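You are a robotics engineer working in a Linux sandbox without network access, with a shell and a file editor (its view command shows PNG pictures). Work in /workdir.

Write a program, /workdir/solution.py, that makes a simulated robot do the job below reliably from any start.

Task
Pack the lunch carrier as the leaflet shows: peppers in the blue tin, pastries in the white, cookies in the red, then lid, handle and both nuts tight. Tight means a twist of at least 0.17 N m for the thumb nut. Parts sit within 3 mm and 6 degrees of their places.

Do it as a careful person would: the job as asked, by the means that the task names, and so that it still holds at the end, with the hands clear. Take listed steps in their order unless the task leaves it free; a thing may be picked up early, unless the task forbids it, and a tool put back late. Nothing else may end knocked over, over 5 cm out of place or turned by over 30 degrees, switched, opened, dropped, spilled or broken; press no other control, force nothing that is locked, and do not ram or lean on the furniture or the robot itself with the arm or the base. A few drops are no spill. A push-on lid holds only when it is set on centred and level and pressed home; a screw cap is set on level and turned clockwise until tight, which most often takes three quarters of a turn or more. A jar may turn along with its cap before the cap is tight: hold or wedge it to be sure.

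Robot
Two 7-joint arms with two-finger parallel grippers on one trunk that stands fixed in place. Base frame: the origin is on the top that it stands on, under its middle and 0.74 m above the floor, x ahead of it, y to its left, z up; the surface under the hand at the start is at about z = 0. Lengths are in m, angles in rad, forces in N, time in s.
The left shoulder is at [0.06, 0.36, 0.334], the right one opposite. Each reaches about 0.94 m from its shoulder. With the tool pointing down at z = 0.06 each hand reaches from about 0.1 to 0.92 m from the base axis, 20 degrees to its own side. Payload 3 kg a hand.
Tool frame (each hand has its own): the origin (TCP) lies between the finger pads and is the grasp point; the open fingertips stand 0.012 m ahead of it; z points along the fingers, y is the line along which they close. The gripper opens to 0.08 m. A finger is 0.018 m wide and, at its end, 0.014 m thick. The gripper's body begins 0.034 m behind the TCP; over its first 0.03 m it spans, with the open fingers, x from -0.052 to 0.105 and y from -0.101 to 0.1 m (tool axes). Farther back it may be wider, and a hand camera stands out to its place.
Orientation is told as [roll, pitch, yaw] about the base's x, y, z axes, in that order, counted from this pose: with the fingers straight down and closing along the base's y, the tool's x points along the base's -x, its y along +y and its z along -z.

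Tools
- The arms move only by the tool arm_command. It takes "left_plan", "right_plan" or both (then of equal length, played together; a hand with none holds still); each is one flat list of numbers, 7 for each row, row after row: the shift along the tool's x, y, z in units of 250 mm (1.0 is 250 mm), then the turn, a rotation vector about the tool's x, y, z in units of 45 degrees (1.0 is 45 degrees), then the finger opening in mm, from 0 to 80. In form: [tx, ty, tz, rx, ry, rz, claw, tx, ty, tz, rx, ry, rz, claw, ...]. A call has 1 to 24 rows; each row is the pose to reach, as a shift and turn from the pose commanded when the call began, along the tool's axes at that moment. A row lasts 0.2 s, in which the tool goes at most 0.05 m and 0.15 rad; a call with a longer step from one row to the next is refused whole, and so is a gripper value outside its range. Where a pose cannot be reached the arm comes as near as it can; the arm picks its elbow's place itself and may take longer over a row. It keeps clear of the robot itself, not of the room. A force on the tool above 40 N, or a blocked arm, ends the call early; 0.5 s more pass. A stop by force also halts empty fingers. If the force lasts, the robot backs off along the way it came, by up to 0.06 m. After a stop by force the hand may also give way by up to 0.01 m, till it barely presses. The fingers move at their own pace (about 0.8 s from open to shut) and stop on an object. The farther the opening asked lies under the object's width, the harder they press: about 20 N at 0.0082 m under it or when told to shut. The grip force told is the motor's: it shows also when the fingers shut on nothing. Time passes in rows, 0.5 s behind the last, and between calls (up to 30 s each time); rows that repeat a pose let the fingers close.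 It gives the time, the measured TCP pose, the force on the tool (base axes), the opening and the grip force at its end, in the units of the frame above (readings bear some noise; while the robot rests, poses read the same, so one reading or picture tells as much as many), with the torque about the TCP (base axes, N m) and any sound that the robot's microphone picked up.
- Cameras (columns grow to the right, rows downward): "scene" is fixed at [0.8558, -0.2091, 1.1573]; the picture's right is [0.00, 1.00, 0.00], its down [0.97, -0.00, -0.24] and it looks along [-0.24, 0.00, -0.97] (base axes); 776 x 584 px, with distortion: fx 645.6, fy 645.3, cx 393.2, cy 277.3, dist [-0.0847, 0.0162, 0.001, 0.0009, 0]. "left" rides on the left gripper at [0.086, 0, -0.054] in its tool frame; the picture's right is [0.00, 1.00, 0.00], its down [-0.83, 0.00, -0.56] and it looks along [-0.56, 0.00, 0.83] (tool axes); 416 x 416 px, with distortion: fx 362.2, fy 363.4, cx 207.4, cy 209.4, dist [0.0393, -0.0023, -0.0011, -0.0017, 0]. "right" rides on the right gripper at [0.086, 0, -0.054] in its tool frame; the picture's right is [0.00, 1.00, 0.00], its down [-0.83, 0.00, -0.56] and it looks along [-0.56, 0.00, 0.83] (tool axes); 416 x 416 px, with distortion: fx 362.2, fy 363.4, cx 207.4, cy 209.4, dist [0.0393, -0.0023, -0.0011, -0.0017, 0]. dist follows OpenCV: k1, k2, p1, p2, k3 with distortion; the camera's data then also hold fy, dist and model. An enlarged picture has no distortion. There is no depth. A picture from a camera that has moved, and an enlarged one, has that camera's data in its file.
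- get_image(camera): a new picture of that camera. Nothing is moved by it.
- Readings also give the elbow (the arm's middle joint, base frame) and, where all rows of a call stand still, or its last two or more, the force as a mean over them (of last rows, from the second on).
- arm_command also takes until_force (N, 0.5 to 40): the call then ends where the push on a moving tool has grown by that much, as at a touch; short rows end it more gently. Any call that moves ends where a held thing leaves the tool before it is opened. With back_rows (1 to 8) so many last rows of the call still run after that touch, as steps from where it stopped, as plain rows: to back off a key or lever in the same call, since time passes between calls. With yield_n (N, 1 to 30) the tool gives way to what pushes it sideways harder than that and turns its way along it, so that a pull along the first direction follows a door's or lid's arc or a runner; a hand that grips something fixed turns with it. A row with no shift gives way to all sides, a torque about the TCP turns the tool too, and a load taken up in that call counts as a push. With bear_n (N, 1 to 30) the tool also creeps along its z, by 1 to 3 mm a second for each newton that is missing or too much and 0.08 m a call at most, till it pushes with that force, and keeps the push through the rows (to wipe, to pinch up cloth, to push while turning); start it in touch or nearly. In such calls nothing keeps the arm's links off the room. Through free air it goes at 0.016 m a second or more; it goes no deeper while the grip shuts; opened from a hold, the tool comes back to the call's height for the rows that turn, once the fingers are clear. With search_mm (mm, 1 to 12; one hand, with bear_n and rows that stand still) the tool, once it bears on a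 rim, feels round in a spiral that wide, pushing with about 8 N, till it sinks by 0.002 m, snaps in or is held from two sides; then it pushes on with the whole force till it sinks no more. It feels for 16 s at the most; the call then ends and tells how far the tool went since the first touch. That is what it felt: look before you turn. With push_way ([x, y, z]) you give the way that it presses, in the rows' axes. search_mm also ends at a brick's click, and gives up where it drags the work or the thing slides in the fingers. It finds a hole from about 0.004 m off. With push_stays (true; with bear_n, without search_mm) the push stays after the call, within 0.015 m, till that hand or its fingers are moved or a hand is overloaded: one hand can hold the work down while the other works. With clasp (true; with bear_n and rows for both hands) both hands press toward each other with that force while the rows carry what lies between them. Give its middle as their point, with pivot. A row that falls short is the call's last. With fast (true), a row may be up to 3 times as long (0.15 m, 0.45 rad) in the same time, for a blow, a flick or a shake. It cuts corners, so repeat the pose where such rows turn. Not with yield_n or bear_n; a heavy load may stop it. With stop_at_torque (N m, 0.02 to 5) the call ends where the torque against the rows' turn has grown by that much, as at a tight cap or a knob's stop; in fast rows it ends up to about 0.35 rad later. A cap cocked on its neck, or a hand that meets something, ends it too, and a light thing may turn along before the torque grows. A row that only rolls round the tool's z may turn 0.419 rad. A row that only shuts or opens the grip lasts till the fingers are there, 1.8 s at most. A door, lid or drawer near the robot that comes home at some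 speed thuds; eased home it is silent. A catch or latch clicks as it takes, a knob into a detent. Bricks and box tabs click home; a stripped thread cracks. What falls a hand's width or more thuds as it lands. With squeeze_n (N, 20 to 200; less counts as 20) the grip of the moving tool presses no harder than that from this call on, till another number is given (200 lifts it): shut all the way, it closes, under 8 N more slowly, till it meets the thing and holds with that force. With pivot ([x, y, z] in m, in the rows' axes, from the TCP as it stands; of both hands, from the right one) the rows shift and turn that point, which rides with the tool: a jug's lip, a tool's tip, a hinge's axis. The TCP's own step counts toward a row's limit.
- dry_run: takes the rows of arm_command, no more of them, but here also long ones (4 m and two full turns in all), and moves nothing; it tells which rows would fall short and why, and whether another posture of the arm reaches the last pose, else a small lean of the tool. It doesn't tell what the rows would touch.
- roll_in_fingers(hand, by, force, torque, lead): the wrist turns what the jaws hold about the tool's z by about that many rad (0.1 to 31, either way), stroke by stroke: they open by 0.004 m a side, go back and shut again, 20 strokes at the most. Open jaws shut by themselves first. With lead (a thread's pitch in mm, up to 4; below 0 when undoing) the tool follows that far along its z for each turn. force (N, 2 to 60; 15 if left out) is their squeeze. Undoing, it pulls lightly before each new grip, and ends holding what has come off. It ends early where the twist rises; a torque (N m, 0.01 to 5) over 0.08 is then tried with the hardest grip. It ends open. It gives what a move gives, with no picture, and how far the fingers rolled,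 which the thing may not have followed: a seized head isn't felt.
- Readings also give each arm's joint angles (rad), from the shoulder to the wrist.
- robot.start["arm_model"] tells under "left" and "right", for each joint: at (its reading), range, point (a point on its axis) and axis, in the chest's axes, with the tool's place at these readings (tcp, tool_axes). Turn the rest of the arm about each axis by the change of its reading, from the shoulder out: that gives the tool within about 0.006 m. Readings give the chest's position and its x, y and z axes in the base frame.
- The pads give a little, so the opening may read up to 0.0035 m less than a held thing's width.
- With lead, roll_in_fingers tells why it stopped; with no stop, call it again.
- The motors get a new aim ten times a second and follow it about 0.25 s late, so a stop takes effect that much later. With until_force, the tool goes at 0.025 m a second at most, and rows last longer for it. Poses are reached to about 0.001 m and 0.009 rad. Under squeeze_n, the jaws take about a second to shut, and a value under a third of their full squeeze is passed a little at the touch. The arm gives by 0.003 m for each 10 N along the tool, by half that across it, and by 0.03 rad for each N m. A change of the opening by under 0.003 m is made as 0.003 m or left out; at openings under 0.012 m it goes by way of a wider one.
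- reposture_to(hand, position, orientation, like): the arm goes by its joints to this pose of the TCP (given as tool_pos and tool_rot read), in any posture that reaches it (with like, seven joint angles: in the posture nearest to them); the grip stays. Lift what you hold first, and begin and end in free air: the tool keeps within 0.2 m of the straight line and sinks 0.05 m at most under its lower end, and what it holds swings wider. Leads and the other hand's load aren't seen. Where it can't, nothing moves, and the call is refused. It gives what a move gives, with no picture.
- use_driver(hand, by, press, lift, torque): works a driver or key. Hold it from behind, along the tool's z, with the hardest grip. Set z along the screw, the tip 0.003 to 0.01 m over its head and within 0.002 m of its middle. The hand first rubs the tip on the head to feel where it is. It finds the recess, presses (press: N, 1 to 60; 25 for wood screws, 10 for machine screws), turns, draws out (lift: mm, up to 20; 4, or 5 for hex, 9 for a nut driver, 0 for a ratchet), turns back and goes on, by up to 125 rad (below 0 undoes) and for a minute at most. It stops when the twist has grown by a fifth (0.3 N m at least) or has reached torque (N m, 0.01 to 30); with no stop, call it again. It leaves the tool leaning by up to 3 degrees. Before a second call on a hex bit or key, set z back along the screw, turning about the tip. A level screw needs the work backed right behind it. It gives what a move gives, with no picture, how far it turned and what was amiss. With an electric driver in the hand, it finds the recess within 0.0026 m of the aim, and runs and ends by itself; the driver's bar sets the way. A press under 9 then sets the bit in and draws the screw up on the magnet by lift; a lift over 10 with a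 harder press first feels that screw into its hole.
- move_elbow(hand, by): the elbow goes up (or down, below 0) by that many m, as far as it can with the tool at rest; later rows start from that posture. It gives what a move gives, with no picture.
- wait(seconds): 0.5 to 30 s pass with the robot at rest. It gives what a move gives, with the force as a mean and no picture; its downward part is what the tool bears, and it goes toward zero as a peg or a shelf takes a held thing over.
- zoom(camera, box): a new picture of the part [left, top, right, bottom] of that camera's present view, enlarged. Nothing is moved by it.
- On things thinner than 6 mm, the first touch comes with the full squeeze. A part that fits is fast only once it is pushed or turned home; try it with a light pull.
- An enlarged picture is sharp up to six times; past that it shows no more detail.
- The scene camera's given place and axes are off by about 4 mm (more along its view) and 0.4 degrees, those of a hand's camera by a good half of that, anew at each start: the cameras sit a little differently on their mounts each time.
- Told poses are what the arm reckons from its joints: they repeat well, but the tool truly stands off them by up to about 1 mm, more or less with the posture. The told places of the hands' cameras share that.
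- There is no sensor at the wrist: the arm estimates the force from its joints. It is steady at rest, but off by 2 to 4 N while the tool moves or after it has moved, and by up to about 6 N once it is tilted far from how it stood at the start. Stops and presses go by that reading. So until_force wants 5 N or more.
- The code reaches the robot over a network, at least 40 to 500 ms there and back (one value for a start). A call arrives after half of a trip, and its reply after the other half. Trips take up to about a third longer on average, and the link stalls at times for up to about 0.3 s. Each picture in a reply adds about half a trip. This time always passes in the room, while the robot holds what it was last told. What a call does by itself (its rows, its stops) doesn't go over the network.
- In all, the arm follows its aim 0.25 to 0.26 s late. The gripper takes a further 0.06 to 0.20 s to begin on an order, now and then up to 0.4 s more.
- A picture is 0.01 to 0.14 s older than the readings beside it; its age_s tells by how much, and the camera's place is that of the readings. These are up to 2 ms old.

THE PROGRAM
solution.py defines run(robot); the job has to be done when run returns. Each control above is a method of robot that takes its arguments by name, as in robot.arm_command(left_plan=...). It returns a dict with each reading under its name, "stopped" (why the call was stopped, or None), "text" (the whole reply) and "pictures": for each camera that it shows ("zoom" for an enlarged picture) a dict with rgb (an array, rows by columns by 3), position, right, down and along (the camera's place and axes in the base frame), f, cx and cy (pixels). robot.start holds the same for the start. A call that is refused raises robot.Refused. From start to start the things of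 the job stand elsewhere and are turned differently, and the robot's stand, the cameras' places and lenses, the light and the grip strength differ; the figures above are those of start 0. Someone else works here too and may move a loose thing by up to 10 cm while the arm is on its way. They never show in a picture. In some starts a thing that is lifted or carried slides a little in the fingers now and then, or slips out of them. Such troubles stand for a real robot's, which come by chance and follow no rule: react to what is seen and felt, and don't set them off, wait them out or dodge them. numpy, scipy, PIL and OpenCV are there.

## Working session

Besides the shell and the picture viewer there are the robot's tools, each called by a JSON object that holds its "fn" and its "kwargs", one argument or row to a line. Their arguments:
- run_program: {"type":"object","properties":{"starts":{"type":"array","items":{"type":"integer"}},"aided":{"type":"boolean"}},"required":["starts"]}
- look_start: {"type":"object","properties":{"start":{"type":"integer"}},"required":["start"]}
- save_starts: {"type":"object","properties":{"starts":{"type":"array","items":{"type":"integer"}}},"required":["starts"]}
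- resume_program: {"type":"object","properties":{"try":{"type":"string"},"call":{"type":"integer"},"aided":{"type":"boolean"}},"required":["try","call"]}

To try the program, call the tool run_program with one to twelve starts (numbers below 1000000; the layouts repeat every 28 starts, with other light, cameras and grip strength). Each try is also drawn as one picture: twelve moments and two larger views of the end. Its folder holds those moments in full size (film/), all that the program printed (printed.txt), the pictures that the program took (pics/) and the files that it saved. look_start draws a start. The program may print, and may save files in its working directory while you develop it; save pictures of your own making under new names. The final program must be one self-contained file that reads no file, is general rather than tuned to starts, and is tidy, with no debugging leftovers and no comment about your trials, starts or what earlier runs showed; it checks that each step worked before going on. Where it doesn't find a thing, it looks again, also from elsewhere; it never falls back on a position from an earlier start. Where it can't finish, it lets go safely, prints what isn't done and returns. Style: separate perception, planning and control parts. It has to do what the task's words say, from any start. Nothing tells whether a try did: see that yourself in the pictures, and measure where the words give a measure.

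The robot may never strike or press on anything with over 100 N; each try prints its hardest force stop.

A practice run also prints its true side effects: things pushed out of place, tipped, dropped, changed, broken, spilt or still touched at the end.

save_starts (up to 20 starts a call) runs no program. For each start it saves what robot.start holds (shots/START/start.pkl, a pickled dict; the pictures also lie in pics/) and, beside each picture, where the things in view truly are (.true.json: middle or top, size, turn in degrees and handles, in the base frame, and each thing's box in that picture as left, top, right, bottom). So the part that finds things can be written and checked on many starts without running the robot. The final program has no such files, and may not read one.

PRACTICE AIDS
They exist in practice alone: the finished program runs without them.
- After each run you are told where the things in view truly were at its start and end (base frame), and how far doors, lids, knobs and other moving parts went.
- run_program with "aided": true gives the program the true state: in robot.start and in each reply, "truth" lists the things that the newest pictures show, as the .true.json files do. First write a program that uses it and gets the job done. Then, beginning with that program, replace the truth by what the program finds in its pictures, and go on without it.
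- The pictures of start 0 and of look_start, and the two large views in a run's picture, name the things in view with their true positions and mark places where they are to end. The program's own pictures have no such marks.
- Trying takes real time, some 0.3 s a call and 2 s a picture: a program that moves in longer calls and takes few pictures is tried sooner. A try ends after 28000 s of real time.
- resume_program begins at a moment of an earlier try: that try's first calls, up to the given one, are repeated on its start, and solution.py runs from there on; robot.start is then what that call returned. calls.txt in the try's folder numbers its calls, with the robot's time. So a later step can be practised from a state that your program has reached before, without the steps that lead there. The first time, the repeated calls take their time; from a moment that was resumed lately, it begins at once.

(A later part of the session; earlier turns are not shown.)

View /workdir/v/m2.png

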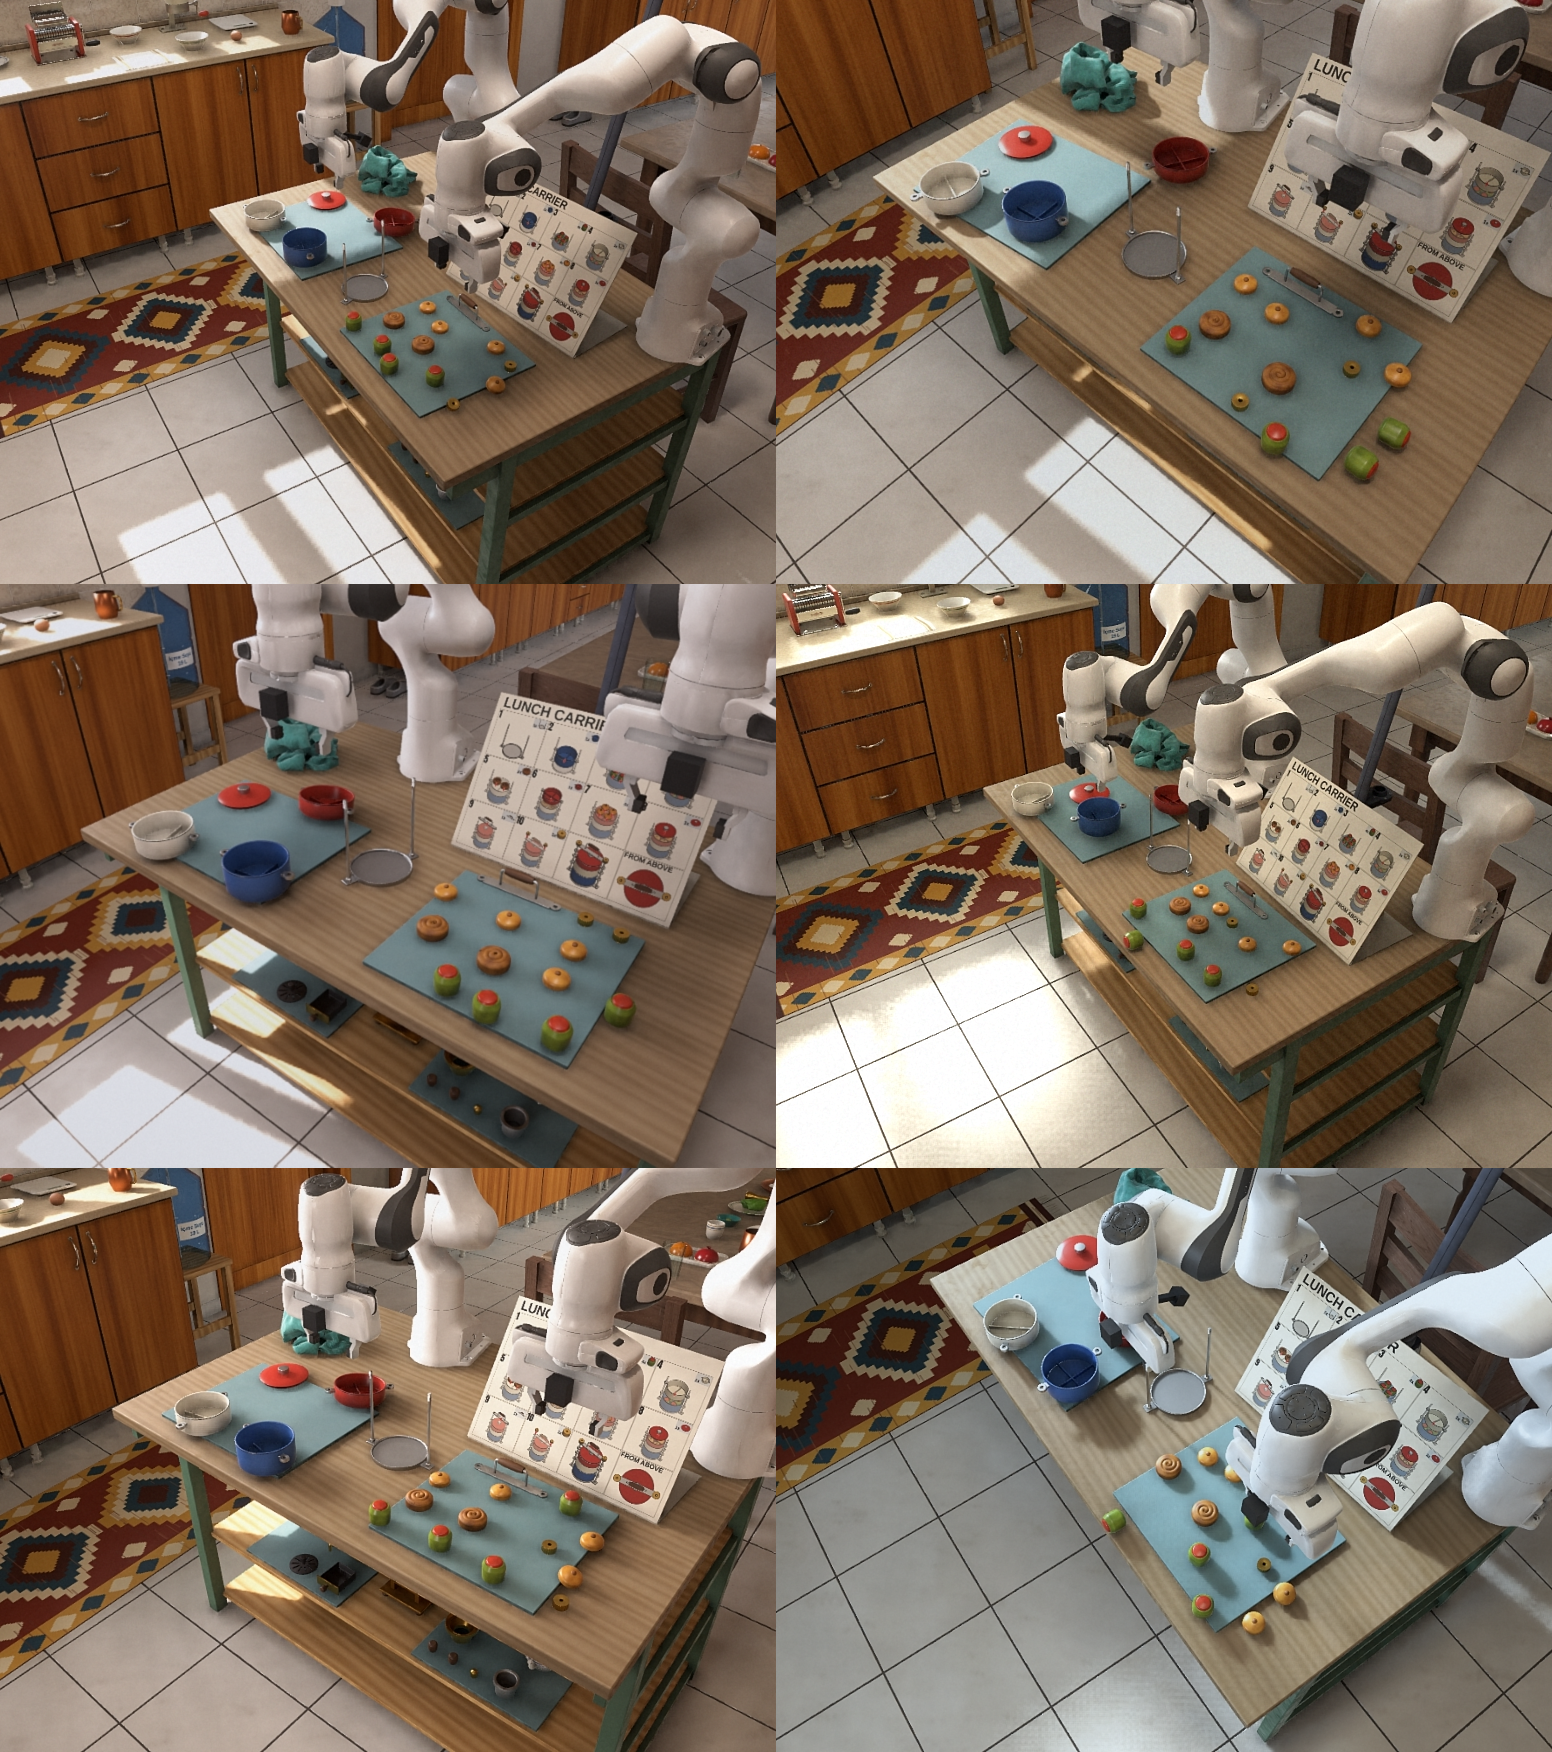

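View /workdir/v/m3.png

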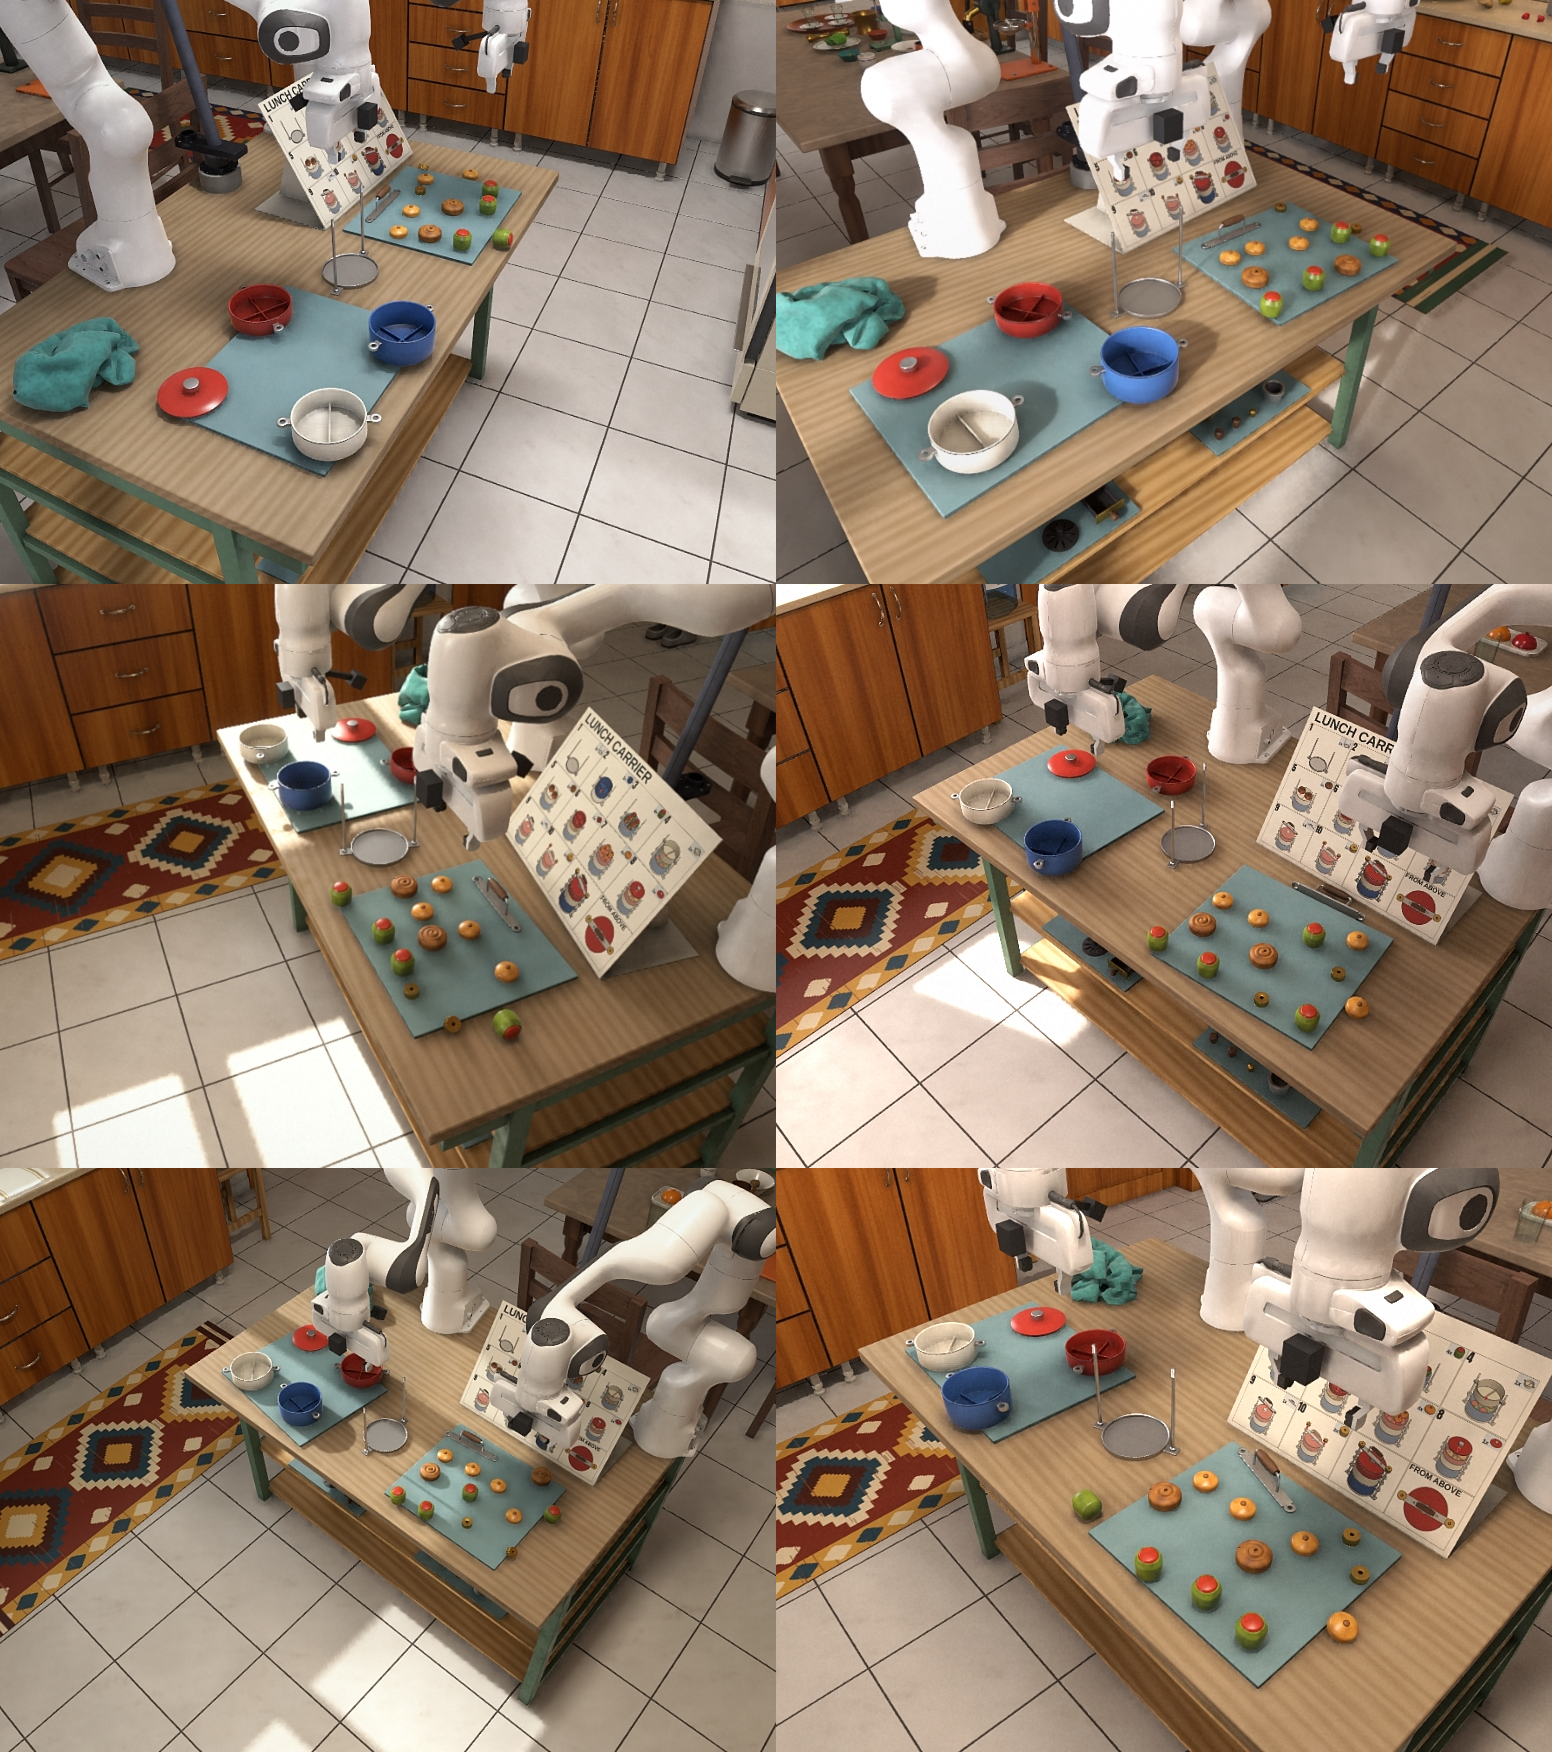

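```bash
cd /workdir; grep -h -o '{"name": "[a-z ]*nut[^}]*}' shots/*/pics/*.true.json | sort | uniq | head -30
```

```text
{"name": "thumb nut", "centre": [0.528, 0.217, 0.014], "size": [0.025, 0.025, 0.012], "yaw": -147.0, "tilt": 0, "foot_top_z": [0.008, 0.02], "box": [183, 34, 215, 71]}
{"name": "thumb nut", "centre": [0.528, 0.217, 0.014], "size": [0.025, 0.025, 0.012], "yaw": -147.0, "tilt": 0, "foot_top_z": [0.008, 0.02], "box": [481, 389, 495, 405]}
{"name": "thumb nut", "centre": [0.528, 0.217, 0.014], "size": [0.025, 0.025, 0.012], "yaw": -147.0, "tilt": 0, "foot_top_z": [0.008, 0.02]}
```

{"fn": "look_start", "kwargs": {
  "start": 22
}}

```text
time_s: 0.0
left_tool_pos: [0.5516, 0.2911, 0.3506]
left_tool_rot: [0.0, 0.0, 0.002]
left_ft_force: [0.0, 0.0, 0.0]
left_ft_torque: [0.0, 0.0, 0.0]
left_gripper_width: 0.0799
left_gripper_force: 0.0
left_joint angles: [0.093, -0.166, 0.045, 2.211, 0.009, 1.098, 0.134]
left_elbow: [0.0881, 0.3542, 0.659]
right_tool_pos: [0.622, -0.2807, 0.325]
right_tool_rot: [-0.002, 0.0, 0.002]
right_ft_force: [0.0, 0.0, 0.0]
right_ft_torque: [0.0, 0.0, 0.0]
right_gripper_width: 0.0799
right_gripper_force: 0.0
right_joint angles: [0.084, 0.065, 0.058, 2.007, -0.007, 1.07, 0.141]
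right_elbow: [0.162, -0.347, 0.6439]
chest position: [0.0001, 0.0, 0.334]
chest axes: [[1.0, 0.0004, 0.0], [-0.0004, 1.0, 0.0], [0.0, 0.0, 1.0]]
pictures: runs/003_start22/pics/000_scene.png, runs/003_start22/pics/000_right.png, runs/003_start22/pics/000_left.png
```

```bash
cd /workdir; mkdir -p dev; cat > dev/base.py <<'EOF'
import json, pickle, time
import numpy as np
import cv2
from scipy.spatial.transform import Rotation as Rot

R_DOWN = np.diag([-1.0, 1.0, -1.0])
def rpy_to_R(rpy):
    return Rot.from_euler('xyz', rpy).as_matrix() @ R_DOWN
def R_to_rpy(R):
    return Rot.from_matrix(R @ R_DOWN.T).as_euler('xyz')
def Rz(a): return Rot.from_euler('z', a).as_matrix()
def Ry(a): return Rot.from_euler('y', a).as_matrix()
def Rx(a): return Rot.from_euler('x', a).as_matrix()

class Arm:
    def __init__(s, robot, side):
        s.robot, s.side = robot, side
        s.read(robot.start)
        s.claw = s.width * 1000
        s.cp, s.cR = s.p.copy(), s.R.copy()
    def read(s, r):
        s.r = r
        s.p = np.array(r[s.side + '_tool_pos']); s.R = rpy_to_R(r[s.side + '_tool_rot'])
        s.f = np.array(r[s.side + '_ft_force']); s.width = r[s.side + '_gripper_width']
        s.q = np.array(r[s.side + '_joint angles'])
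    def move(s, p, R=None, claw=None, step=0.04, astep=0.13, hold=0, **kw):
        R = s.cR if R is None else R
        p = np.array(p, float)
        if claw is not None: s.claw = claw
        p0, R0 = s.cp.copy(), s.cR.copy()
        rv = Rot.from_matrix(R0.T @ R).as_rotvec()
        n = max(1, int(np.ceil(max(np.linalg.norm(p - p0) / step, np.linalg.norm(rv) / astep))))
        poses = [(p0 + (p - p0) * k / n, R0 @ Rot.from_rotvec(rv * k / n).as_matrix()) for k in range(1, n + 1)]
        poses += [poses[-1]] * hold
        while poses:
            part, poses = poses[:24], poses[24:]
            rows = []
            for pp, RR in part:
                rows += list(s.cR.T @ (pp - s.cp) / 0.25) + list(Rot.from_matrix(s.cR.T @ RR).as_rotvec() / (np.pi / 4)) + [s.claw]
            r = s.robot.arm_command(**{s.side + '_plan': [float(v) for v in rows]}, **kw)
            s.read(r)
            s.cp, s.cR = part[-1]
            if r['stopped']:
                s.cp, s.cR = s.p.copy(), s.R.copy()
                break
        return r
EOF
cat > dev/e1.py <<'EOF'
def run(robot):
    L, R = Arm(robot, 'left'), Arm(robot, 'right')
    t=time.time()
    r = R.move([0.45, -0.55, 0.35], R_DOWN)
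    print(time.time()-t, r['text'], list(r.keys()), list(r.get('pictures',{}).keys()))
    r = L.move([0.55, 0.45, 0.35], R_DOWN)
    print(r['text'])
    t=time.time()
    r = robot.get_image(camera='scene')
    print(time.time()-t, r['text'], list(r.keys()), list(r.get('pictures',{}).keys()))
    print({k:v for k,v in r['pictures']['scene'].items() if k!='rgb'})
    for box in ([460,0,590,90],[590,0,720,90],[460,70,590,160],[590,70,720,160],[350,170,480,290]):
        t=time.time()
        r = robot.zoom(camera='scene', box=box)
        print(time.time()-t,r['text'], {k:(v if k!='rgb' else v.shape) for k,v in r['pictures']['zoom'].items()})
    r = robot.zoom(camera='right', box=[100,100,300,300])
    print(r['text'], {k:(v if k!='rgb' else v.shape) for k,v in r['pictures']['zoom'].items()})
    print(r.get('truth'))
EOF
cat dev/base.py dev/e1.py > solution.py
```

```text
(no output)
```

{"fn": "run_program", "kwargs": {
  "starts": [0],
  "aided": true
}}

```text
start 0: the program ran to its end; ended at 7 s after 9 calls; force stops 0; side effects: none; picture: runs/004_start0/film.png
truly, at the start (base frame, m): carrier frame middle [0.47, -0.183, 0.082], turned 16.0 degrees; blue food tin middle [0.604, -0.414, 0.036], turned 4.0 degrees; white food tin middle [0.617, -0.621, 0.03], turned 69.0 degrees; red food tin middle [0.377, -0.409, 0.026], turned 169.0 degrees; stuffed pepper middle [0.638, -0.098, 0.019], turned 173.0 degrees; stuffed pepper middle [0.564, -0.059, 0.029], turned 96.0 degrees; stuffed pepper middle [0.562, 0.189, 0.029], turned -83.0 degrees; stuffed pepper middle [0.544, 0.296, 0.019], turned 3.0 degrees; coiled pastry middle [0.565, 0.056, 0.019], turned 19.0 degrees; coiled pastry middle [0.397, 0.249, 0.019], turned -128.0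 degrees; syrup cookie middle [0.48, -0.044, 0.019], turned 160.0 degrees; syrup cookie middle [0.479, 0.059, 0.019], turned 91.0 degrees; syrup cookie middle [0.494, 0.151, 0.019], turned 100.0 degrees; syrup cookie middle [0.477, 0.257, 0.019], turned -14.0 degrees; carrier lid middle [0.398, -0.55, 0.021], turned -179.0 degrees; carrier handle middle [0.409, 0.06, 0.03], turned 91.0 degrees
truly, at the end (base frame, m): carrier frame middle [0.47, -0.183, 0.082], turned 16.0 degrees; blue food tin middle [0.604, -0.414, 0.036], turned 4.0 degrees; white food tin middle [0.617, -0.621, 0.03], turned 69.0 degrees; red food tin middle [0.377, -0.409, 0.026], turned 169.0 degrees; stuffed pepper middle [0.638, -0.098, 0.019], turned 173.0 degrees; stuffed pepper middle [0.564, -0.059, 0.029], turned 96.0 degrees; stuffed pepper middle [0.562, 0.189, 0.029], turned -83.0 degrees; stuffed pepper middle [0.544, 0.296, 0.019], turned 3.0 degrees; coiled pastry middle [0.565, 0.056, 0.019], turned 19.0 degrees; coiled pastry middle [0.397, 0.249, 0.019], turned -128.0 degrees; syrup cookie middle [0.48, -0.044, 0.019], turned 160.0 degrees; syrup cookie middle [0.479, 0.059, 0.019], turned 91.0 degrees; syrup cookie middle [0.494, 0.151, 0.019], turned 100.0 degrees; syrup cookie middle [0.477, 0.257, 0.019], turned -14.0 degrees; carrier lid middle [0.398, -0.55, 0.021], turned -179.0 degrees; carrier handle middle [0.409, 0.06, 0.03], turned 91.0 degrees
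, -1.e-04]), 'down': array([ 8.264e-01, -3.000e-04,  5.630e-01]), 'along': array([ 5.630e-01, -4.000e-04, -8.264e-01]), 'f': 755.8, 'cx': 222.9, 'cy': 227.1, 'age_s': 0.049, 'rgb': (416, 416, 3)}
[{'name': 'carrier frame', 'centre': [0.47, -0.183, 0.082], 'size': [0.16, 0.114, 0.165], 'yaw': 16.0, 'tilt': 0, 'foot_top_z': [0.0, 0.165]}, {'name': 'blue food tin', 'centre': [0.604, -0.414, 0.036], 'size': [0.158, 0.114, 0.056], 'yaw': 4.0, 'tilt': 0, 'foot_top_z': [0.008, 0.064]}, {'name': 'white food tin', 'centre': [0.617, -0.621, 0.03], 'size': [0.158, 0.114, 0.044], 'yaw': 69.0, 'tilt': 0, 'foot_top_z': [0.008, 0.052]}, {'name': 'red food tin', 'centre': [0.377, -0.409, 0.026], 'size': [0.158, 0.114, 0.036], 'yaw': 169.0, 'tilt': 0, 'foot_top_z': [0.008, 0.044]}, {'name': 'stuffed pepper', 'centre': [0.638, -0.098, 0.019], 'size': [0.04, 0.04, 0.041], 'yaw': 173.0, 'tilt': 86, 'foot_top_z': [-0.01, 0.049]}, {'name': 'stuffed pepper', 'centre': [0.564, -0.059, 0.029], 'size': [0.04, 0.04, 0.041], 'yaw': 96.0, 'tilt': 0, 'foot_top_z': [0.008, 0.049]}, {'name': 'stuffed pepper', 'centre': [0.562, 0.189, 0.029], 'size': [0.04, 0.04, 0.041], 'yaw': -83.0, 'tilt': 0, 'foot_top_z': [0.008, 0.049]}, {'name': 'stuffed pepper', 'centre': [0.544, 0.296, 0.019], 'size': [0.04, 0.04, 0.041], 'yaw': 3.0, 'tilt': 86, 'foot_top_z': [-0.01, 0.049]}, {'name': 'coiled pastry', 'centre': [0.565, 0.056, 0.019], 'size': [0.05, 0.05, 0.021], 'yaw': 19.0, 'tilt': 0, 'foot_top_z': [0.008, 0.029]}, {'name': 'coiled pastry', 'centre': [0.397, 0.249, 0.019], 'size': [0.05, 0.05, 0.021], 'yaw': -128.0, 'tilt': 0, 'foot_top_z': [0.008, 0.029]}, {'name': 'syrup cookie', 'centre': [0.48, -0.044, 0.019], 'size': [0.04, 0.04, 0.022], 'yaw': 160.0, 'tilt': 0, 'foot_top_z': [0.008, 0.03]}, {'name': 'syrup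 cookie', 'centre': [0.479, 0.059, 0.019], 'size': [0.04, 0.04, 0.022], 'yaw': 91.0, 'tilt': 0, 'foot_top_z': [0.008, 0.03]}, {'name': 'syrup cookie', 'centre': [0.494, 0.151, 0.019], 'size': [0.04, 0.04, 0.022], 'yaw': 100.0, 'tilt': 0, 'foot_top_z': [0.008, 0.03]}, {'name': 'syrup cookie', 'centre': [0.477, 0.257, 0.019], 'size': [0.04, 0.04, 0.022], 'yaw': -14.0, 'tilt': 0, 'foot_top_z': [0.008, 0.03]}, {'name': 'carrier lid', 'centre': [0.398, -0.55, 0.021], 'size': [0.114, 0.114, 0.026], 'yaw': -179.0, 'tilt': 0, 'foot_top_z': [0.008, 0.034]}, {'name': 'carrier handle', 'centre': [0.409, 0.06, 0.03], 'size': [0.158, 0.02, 0.044], 'yaw': 91.0, 'tilt': 0, 'foot_top_z': [0.008, 0.052]}]
```

```bash
cd /workdir; ls -R runs/004_start0; cut -c1-900 runs/004_start0/printed.txt | head -120; cat runs/004_start0/calls.txt
```

```text
runs/004_start0:
calls.txt
film
film.png
pics
printed.txt
solution.py

runs/004_start0/film:
00_0s.png
01_0s.png
02_0s.png
03_5s.png
04_5s.png
05_5s.png
06_5s.png
07_5s.png
08_5s.png
09_7s.png
10_7s.png
11_7s.png

runs/004_start0/pics:
000_left.json
000_left.png
000_right.json
000_right.png
000_scene.json
000_scene.png
003_scene.json
003_scene.png
004_zoom.json
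004_zoom.png
005_zoom.json
005_zoom.png
006_zoom.json
006_zoom.png
007_zoom.json
007_zoom.png
008_zoom.json
008_zoom.png
009_zoom.json
009_zoom.png
10.446800947189331 time_s: 3.2
left_tool_pos: [0.6325, 0.2763, 0.3114]
left_tool_rot: [0.0, 0.0, 0.0]
left_ft_force: [-0.3, 0.6, 1.3]
left_ft_torque: [-0.08, -0.09, 0.03]
left_gripper_width: 0.08
left_gripper_force: 0.2
left_joint angles: [0.063, 0.112, 0.086, 1.984, -0.012, 1.047, 0.154]
left_elbow: [0.1761, 0.3459, 0.6389]
right_tool_pos: [0.4504, -0.55, 0.3501]
right_tool_rot: [0.0, 0.0, 0.0]
right_ft_force: [2.5, 0.4, -0.5]
right_ft_torque: [-0.08, 0.31, -0.04]
right_gripper_width: 0.08
right_gripper_force: 0.0
right_joint angles: [-0.161, -0.372, -0.269, 2.4, -0.108, 1.101, -0.365]
right_elbow: [0.017, -0.3749, 0.6571]
right joints allow a turn about the tool's z of: [2.618, -4.014]
chest position: [-0.0001, 0.0, 0.334]
chest axes: [[1.0, 0.0, 0.0], [0.0, 1.0, 0.0], [0.0, 0.0, 1.0]] ['stopped', 'text', 'time_s', 'left_tool_pos', 'left_tool_rot', 'left_ft_force', 'left_ft_torque', 'left_gripper_width', 'left_gripper_force', 'left_joint angles', 'left_elbow', 'right_tool_pos', 'right_tool_rot', 'right_ft_force', 'right_ft_torque', 'right_gripper_width', 'right_gripper_force', 'right_joint angles', 'right_elbow', "right joints allow a turn about the tool's z of", 'chest position', 'chest axes', 'truth', 'pictures'] []
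time_s: 4.8
left_tool_pos: [0.5502, 0.4508, 0.3507]
left_tool_rot: [-0.002, -0.003, 0.0]
left_ft_force: [1.6, -0.2, 1.7]
left_ft_torque: [-0.2, -0.14, 0.07]
left_gripper_width: 0.08
left_gripper_force: 0.1
left_joint angles: [-0.098, -0.162, -0.084, 2.206, -0.012, 1.096, -0.175]
left_elbow: [0.0891, 0.3699, 0.659]
right_tool_pos: [0.4505, -0.5497, 0.3499]
right_tool_rot: [0.0, 0.0, 0.0]
right_ft_force: [2.6, 0.9, -1.3]
right_ft_torque: [-0.09, 0.32, -0.06]
right_gripper_width: 0.08
right_gripper_force: 0.1
right_joint angles: [-0.161, -0.37, -0.269, 2.402, -0.108, 1.101, -0.363]
right_elbow: [0.017, -0.3749, 0.6571]
left joints allow a turn about the tool's z of: [3.491, -2.269]
chest position: [-0.0001, 0.0, 0.334]
chest axes: [[1.0, 0.0001, 0.0], [-0.0001, 1.0, 0.0], [0.0, 0.0, 1.0]]
2.292393684387207 taken ['stopped', 'text', 'taken', 'truth', 'pictures'] ['scene']
{'position': array([ 0.8558, -0.2091,  1.1573]), 'right': array([0.0015, 1.    , 0.    ]), 'down': array([ 0.9708, -0.0014, -0.2399]), 'along': array([-2.399e-01,  4.000e-04, -9.708e-01]), 'f': 645.6, 'cx': 393.2, 'cy': 277.3, 'fy': 645.3, 'dist': array([-0.0847,  0.0162,  0.001 ,  0.0009,  0.    ]), 'model': 'radial', 'age_s': 0.116}
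2.720951795578003 5.79 times; it has an f, cx and cy of its own {'position': array([ 0.8558, -0.2091,  1.1573]), 'right': array([0.0015, 1.    , 0.    ]), 'down': array([ 0.9708, -0.0014, -0.2399]), 'along': array([-2.399e-01,  4.000e-04, -9.708e-01]), 'f': 3736.1, 'cx': -389.4, 'cy': 1661.2, 'age_s': 0.099, 'rgb': (584, 776, 3)}
2.5625393390655518 5.57 times; it has an f, cx and cy of its own {'position': array([ 0.8558, -0.2091,  1.1573]), 'right': array([0.0015, 1.    , 0.    ]), 'down': array([ 0.9708, -0.0014, -0.2399]), 'along': array([-2.399e-01,  4.000e-04, -9.708e-01]), 'f': 3599.1, 'cx': -1113.2, 'cy': 1625.7, 'age_s': 0.072, 'rgb': (584, 776, 3)}
2.9942939281463623 5.83 times; it has an f, cx and cy of its own {'position': array([ 0.8558, -0.2091,  1.1573]), 'right': array([0.0015, 1.    , 0.    ]), 'down': array([ 0.9708, -0.0014, -0.2399]), 'along': array([-2.399e-01,  4.000e-04, -9.708e-01]), 'f': 3766.3, 'cx': -391.0, 'cy': 1250.9, 'age_s': 0.112, 'rgb': (584, 776, 3)}
3.085844039916992 5.63 times; it has an f, cx and cy of its own {'position': array([ 0.8558, -0.2091,  1.1573]), 'right': array([0.0015, 1.    , 0.    ]), 'down': array([ 0.9708, -0.0014, -0.2399]), 'along': array([-2.399e-01,  4.000e-04, -9.708e-01]), 'f': 3636.5, 'cx': -1119.7, 'cy': 1228.7, 'age_s': 0.075, 'rgb': (584, 776, 3)}
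2.7006452083587646 4.84 times; it has an f, cx and cy of its own {'position': array([ 0.8558, -0.2091,  1.1573]), 'right': array([0.0015, 1.    , 0.    ]), 'down': array([ 0.9708, -0.0014, -0.2399]), 'along': array([-2.399e-01,  4.000e-04, -9.708e-01]), 'f': 3127.3, 'cx': 281.8, 'cy': 521.9, 'age_s': 0.105, 'rgb': (584, 776, 3)}
2.09 times; it has an f, cx and cy of its own {'position': array([ 0.3657, -0.5497,  0.4049]), 'right': array([ 4.e-04,  1.e+00, -1.e-04]), 'down': array([ 8.264e-01, -3.000e-04,  5.630e-01]), 'along': array([ 5.630e-01, -4.000e-04, -8.264e-01]), 'f': 755.8, 'cx': 222.9, 'cy': 227.1, 'age_s': 0.049, 'rgb': (416, 416, 3)}
[{'name': 'carrier frame', 'centre': [0.47, -0.183, 0.082], 'size': [0.16, 0.114, 0.165], 'yaw': 16.0, 'tilt': 0, 'foot_top_z': [0.0, 0.165]}, {'name': 'blue food tin', 'centre': [0.604, -0.414, 0.036], 'size': [0.158, 0.114, 0.056], 'yaw': 4.0, 'tilt': 0, 'foot_top_z': [0.008, 0.064]}, {'name': 'white food tin', 'centre': [0.617, -0.621, 0.03], 'size': [0.158, 0.114, 0.044], 'yaw': 69.0, 'tilt': 0, 'foot_top_z': [0.008, 0.052]}, {'name': 'red food tin', 'centre': [0.377, -0.409, 0.026], 'size': [0.158, 0.114, 0.036], 'yaw': 169.0, 'tilt': 0, 'foot_top_z': [0.008, 0.044]}, {'name': 'stuffed pepper', 'centre': [0.638, -0.098, 0.019], 'size': [0.04, 0.04, 0.041], 'yaw': 173.0, 'tilt': 86, 'foot_top_z': [-0.01, 0.049]}, {'name': 'stuffed pepper', 'centre': [0.564, -0.059, 0.029], 'size': [0.04, 0.04, 0.041], 'yaw': 96.0, 'tilt': 0, 'foot_top_z': [0.008, 0.049]}, {'name': 'stuffed pepper', '
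1 3.2 s arm_command
2 4.8 s arm_command
3 5.0 s get_image
4 5.2 s zoom
5 5.4 s zoom
6 5.7 s zoom
7 5.9 s zoom
8 6.1 s zoom
9 6.4 s zoom
```

```bash
cd /workdir; python3 -c "
import cv2,numpy as np
ims=[cv2.imread(f'runs/004_start0/pics/00{i}_zoom.png') for i in range(4,8)]
cv2.imwrite('v/a.png',np.vstack([np.hstack(ims[0:2]),np.hstack(ims[2:4])]))
"
```

```text
(no output)
```

View /workdir/v/a.png

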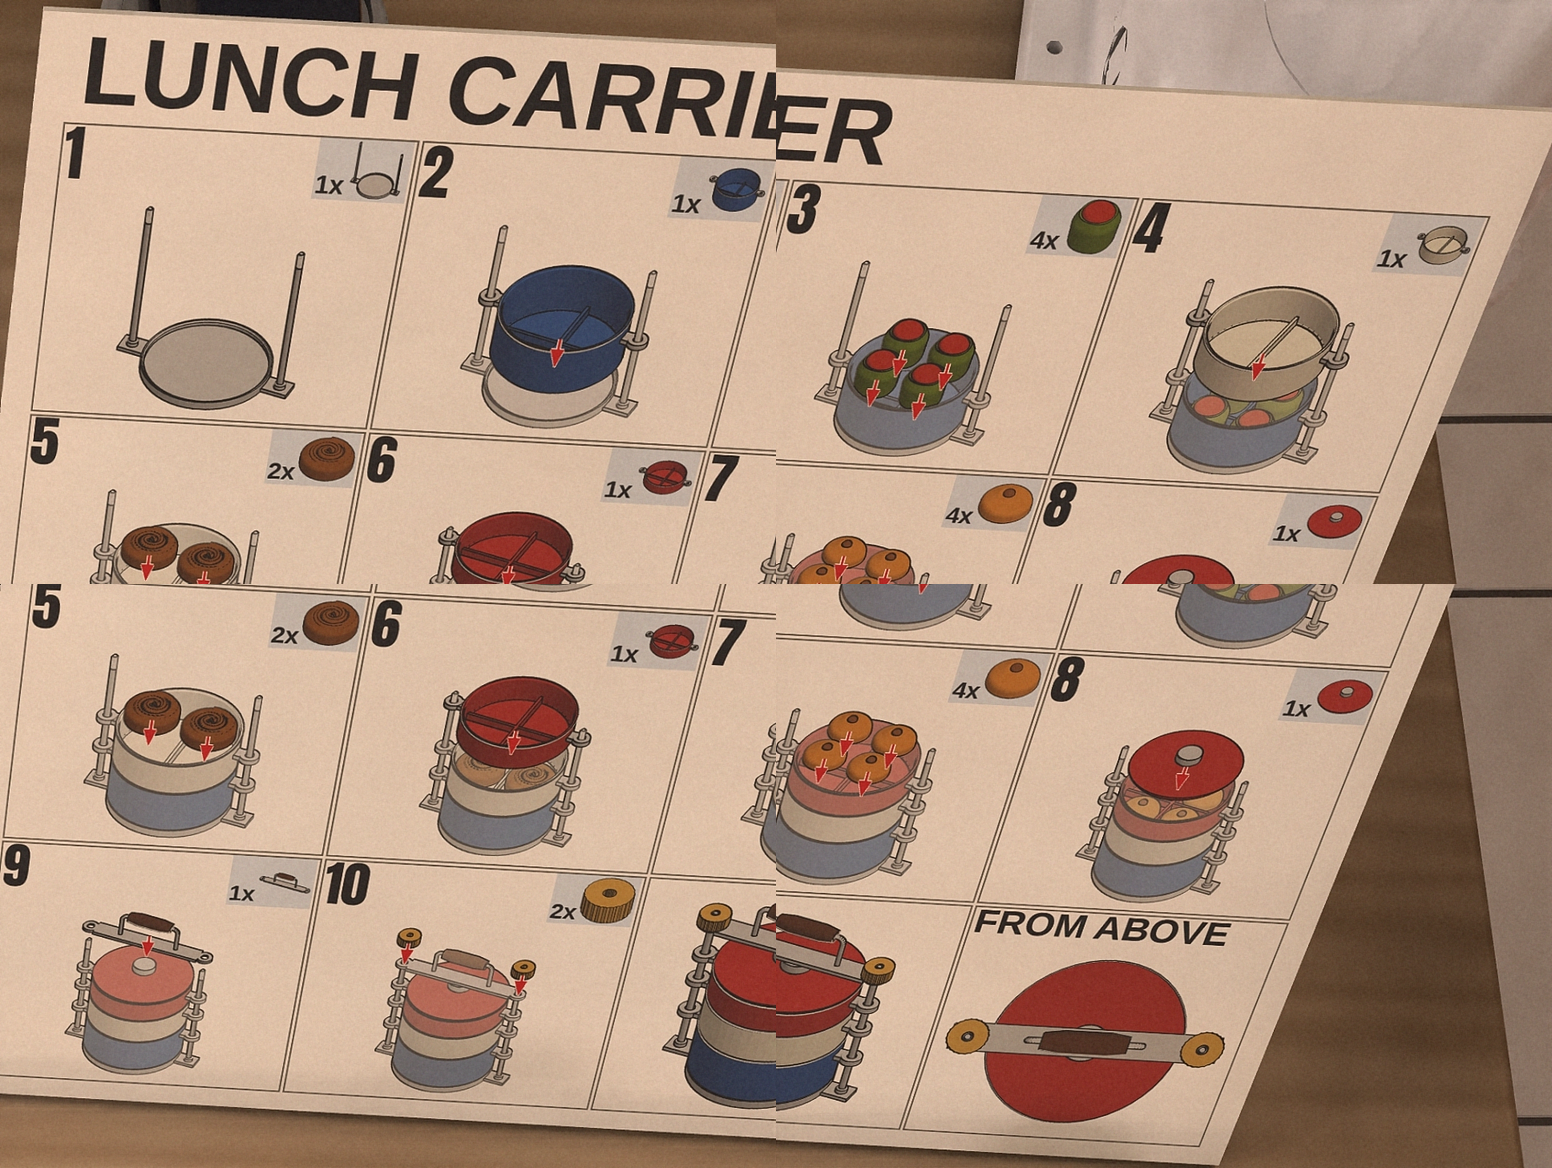

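View /workdir/runs/004_start0/pics/008_zoom.png

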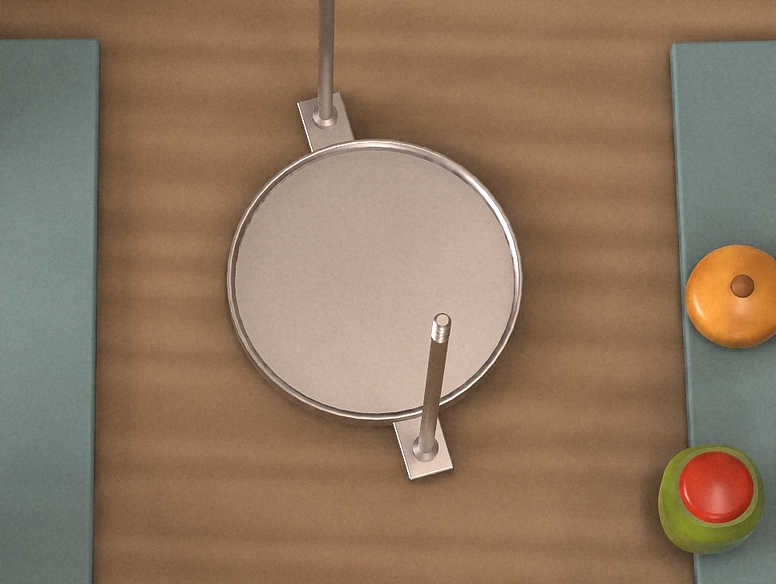

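```bash
cd /workdir; cat >> dev/base.py <<'EOF'

CAM_P = np.array([0.086, 0, -0.054])
CAM_TILT = np.arctan2(0.563, 0.8264)
def cam_pose(target, dist, yaw, lean):
    """tool pose so that the camera looks at target; lean = angle of the view from straight down"""
    R = Rz(yaw) @ Ry(CAM_TILT - lean) @ R_DOWN
    along = R @ np.array([-np.sin(CAM_TILT), 0, np.cos(CAM_TILT)])
    return np.array(target) - dist * along - R @ CAM_P, R
EOF
cat > dev/e2.py <<'EOF'
def run(robot):
    L, R = Arm(robot, 'left'), Arm(robot, 'right')
    L.move([0.55, 0.45, 0.35], R_DOWN)
    def shot(A, target, dist, yaw, lean, half):
        p, Rm = cam_pose(target, dist, np.radians(yaw), np.radians(lean))
        A.move(p, Rm, hold=2)
        print(target, p, A.p, A.r['stopped'])
        h = 362 * half / dist
        robot.zoom(camera=A.side, box=[int(207 - h), int(209 - h), int(207 + h), int(209 + h)])
    for t in ([0.604, -0.414, 0.04], [0.617, -0.621, 0.03], [0.377, -0.409, 0.03], [0.398, -0.55, 0.02]):
        shot(R, t, 0.25, 0, 0, 0.085)
        shot(R, t, 0.25, 0, 45, 0.085)
    R.move([0.45, -0.4, 0.3], R_DOWN)
    shot(R, [0.47, -0.183, 0.08], 0.35, 0, 0, 0.14)
    shot(R, [0.47, -0.183, 0.08], 0.30, 90, 65, 0.11)
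    shot(R, [0.537, -0.164, 0.15], 0.25, 90, 65, 0.03)
    shot(R, [0.537, -0.164, 0.01], 0.25, 90, 45, 0.03)
    R.move([0.45, -0.4, 0.3], R_DOWN)
    for t, h in (([0.562, 0.189, 0.029], 0.03), ([0.544, 0.296, 0.019], 0.03), ([0.565, 0.056, 0.019], 0.035), ([0.494, 0.151, 0.019], 0.03), ([0.58, 0.145, 0.014], 0.03), ([0.409, 0.06, 0.03], 0.085)):
        shot(L, t, 0.25, 0, 0, h)
        if t[0] > 0.45: shot(L, t, 0.25, -90, 65, h)
        else: shot(L, t, 0.25, -70, 50, h)
EOF
cat dev/base.py dev/e2.py > solution.py
```

```text
(no output)
```

{"fn": "run_program", "kwargs": {
  "starts": [0]
}}

```text
start 0: the program ran to its end; ended at 87 s after 51 calls; force stops 0; side effects: none; picture: runs/005_start0/film.png
truly, at the start (base frame, m): carrier frame middle [0.47, -0.183, 0.082], turned 16.0 degrees; blue food tin middle [0.604, -0.414, 0.036], turned 4.0 degrees; white food tin middle [0.617, -0.621, 0.03], turned 69.0 degrees; red food tin middle [0.377, -0.409, 0.026], turned 169.0 degrees; stuffed pepper middle [0.638, -0.098, 0.019], turned 173.0 degrees; stuffed pepper middle [0.564, -0.059, 0.029], turned 96.0 degrees; stuffed pepper middle [0.562, 0.189, 0.029], turned -83.0 degrees; stuffed pepper middle [0.544, 0.296, 0.019], turned 3.0 degrees; coiled pastry middle [0.565, 0.056, 0.019], turned 19.0 degrees; coiled pastry middle [0.397, 0.249, 0.019], turned -128.0 degrees; syrup cookie middle [0.48, -0.044, 0.019], turned 160.0 degrees; syrup cookie middle [0.479, 0.059, 0.019], turned 91.0 degrees; syrup cookie middle [0.494, 0.151, 0.019], turned 100.0 degrees; syrup cookie middle [0.477, 0.257, 0.019], turned -14.0 degrees; carrier lid middle [0.398, -0.55, 0.021], turned -179.0 degrees; carrier handle middle [0.409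, 0.06, 0.03], turned 91.0 degrees
truly, at the end (base frame, m): carrier frame middle [0.47, -0.183, 0.082], turned 16.0 degrees; blue food tin middle [0.604, -0.414, 0.036], turned 4.0 degrees; white food tin middle [0.617, -0.621, 0.03], turned 69.0 degrees; red food tin middle [0.377, -0.409, 0.026], turned 169.0 degrees; stuffed pepper middle [0.638, -0.098, 0.019], turned 173.0 degrees; stuffed pepper middle [0.564, -0.059, 0.029], turned 96.0 degrees; stuffed pepper middle [0.562, 0.189, 0.029], turned -83.0 degrees; stuffed pepper middle [0.544, 0.296, 0.019], turned 3.0 degrees; coiled pastry middle [0.565, 0.056, 0.019], turned 19.0 degrees; coiled pastry middle [0.397, 0.249, 0.019], turned -128.0 degrees; syrup cookie middle [0.48, -0.044, 0.019], turned 160.0 degrees; syrup cookie middle [0.479, 0.059, 0.019], turned 91.0 degrees; syrup cookie middle [0.494, 0.151, 0.019], turned 100.0 degrees; syrup cookie middle [0.477, 0.257, 0.019], turned -14.0 degrees; carrier lid middle [0.398, -0.55, 0.021], turned -179.0 degrees; carrier handle middle [0.409, 0.06, 0.03], turned 91.0 degrees
[0.604, -0.414, 0.04] [ 0.64467031 -0.414       0.19695202] [ 0.6443 -0.4145  0.1973] None
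[0.604, -0.414, 0.04] [ 0.52177641 -0.414       0.17974009] [ 0.5221 -0.4141  0.1796] None
[0.617, -0.621, 0.03] [ 0.65767031 -0.621       0.18695202] [ 0.6571 -0.6212  0.1869] None
[0.617, -0.621, 0.03] [ 0.53477641 -0.621       0.16974009] [ 0.5351 -0.6214  0.1702] None
[0.377, -0.409, 0.03] [ 0.41767031 -0.409       0.18695202] [ 0.4175 -0.4089  0.1876] None
[0.377, -0.409, 0.03] [ 0.29477641 -0.409       0.16974009] [ 0.3352 -0.4089  0.1752] None
[0.398, -0.55, 0.02] [ 0.43867031 -0.55        0.17695202] [ 0.4761 -0.5497  0.145 ] None
[0.398, -0.55, 0.02] [ 0.31577641 -0.55        0.15974009] [ 0.3537 -0.5496  0.1601] None
[0.47, -0.183, 0.08] [ 0.51067031 -0.183       0.33695202] [ 0.5871 -0.1832  0.2814] None
[0.47, -0.183, 0.08] [ 0.47       -0.35337421  0.20432153] [ 0.5142 -0.3534  0.1639] None
[0.537, -0.164, 0.15] [ 0.537      -0.28905883  0.25319061] [ 0.5909 -0.2888  0.1943] None
[0.537, -0.164, 0.01] [ 0.537      -0.24622359  0.14974009] [ 0.5647 -0.2464  0.0938] None
[0.562, 0.189, 0.029] [0.60267031 0.189      0.18595202] [0.6028 0.1888 0.1858] None
[0.562, 0.189, 0.029] [0.562      0.31405883 0.13219061] [0.5622 0.3142 0.1325] None
[0.544, 0.296, 0.019] [0.58467031 0.296      0.17595202] [0.5852 0.2959 0.1759] None
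[0.544, 0.296, 0.019] [0.544      0.42105883 0.12219061] [0.5442 0.4214 0.1223] None
[0.565, 0.056, 0.019] [0.60567031 0.056      0.17595202] [0.6061 0.0554 0.1759] None
[0.565, 0.056, 0.019] [0.565      0.18105883 0.12219061] [0.5653 0.1808 0.1223] None
[0.494, 0.151, 0.019] [0.53467031 0.151      0.17595202] [0.5354 0.151  0.1759] None
[0.494, 0.151, 0.019] [0.494      0.27605883 0.12219061] [0.4944 0.2758 0.122 ] None
[0.58, 0.145, 0.014] [0.62067031 0.145      0.17095202] [0.6213 0.1452 0.171 ] None
[0.58, 0.145, 0.014] [0.58       0.27005883 0.11719061] [0.5805 0.2699 0.1179] None
[0.409, 0.06, 0.03] [0.44967031 0.06       0.18695202] [0.4503 0.0603 0.1871] None
[0.409, 0.06, 0.03] [0.37681937 0.14841554 0.16204208] [0.3772 0.1483 0.1624] None
```

```bash
cd /workdir; ls runs/005_start0/pics/*zoom.png | wc -l; cat > dev/mont.py <<'EOF'
import sys,cv2,numpy as np
def mont(files,cols,out,scale=1.0):
    ims=[cv2.imread(f) if isinstance(f,str) else f for f in files]
    ims=[cv2.resize(i,None,fx=scale,fy=scale,interpolation=cv2.INTER_AREA if scale<1 else cv2.INTER_CUBIC) for i in ims]
    h=max(i.shape[0] for i in ims); w=max(i.shape[1] for i in ims)
    rows=(len(ims)+cols-1)//cols
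    M=np.zeros((rows*h,cols*w,3),np.uint8)
    for k,i in enumerate(ims):
        M[k//cols*h:k//cols*h+i.shape[0],k%cols*w:k%cols*w+i.shape[1]]=i
    cv2.imwrite(out,M)
if __name__=='__main__':
    mont(sys.argv[4:],int(sys.argv[2]),sys.argv[1],float(sys.argv[3]))
EOF
python3 dev/mont.py v/a.png 4 1 $(ls runs/005_start0/pics/*zoom.png | head -12); python3 dev/mont.py v/b.png 4 1 $(ls runs/005_start0/pics/*zoom.png | tail -12)
```

```text
24
```

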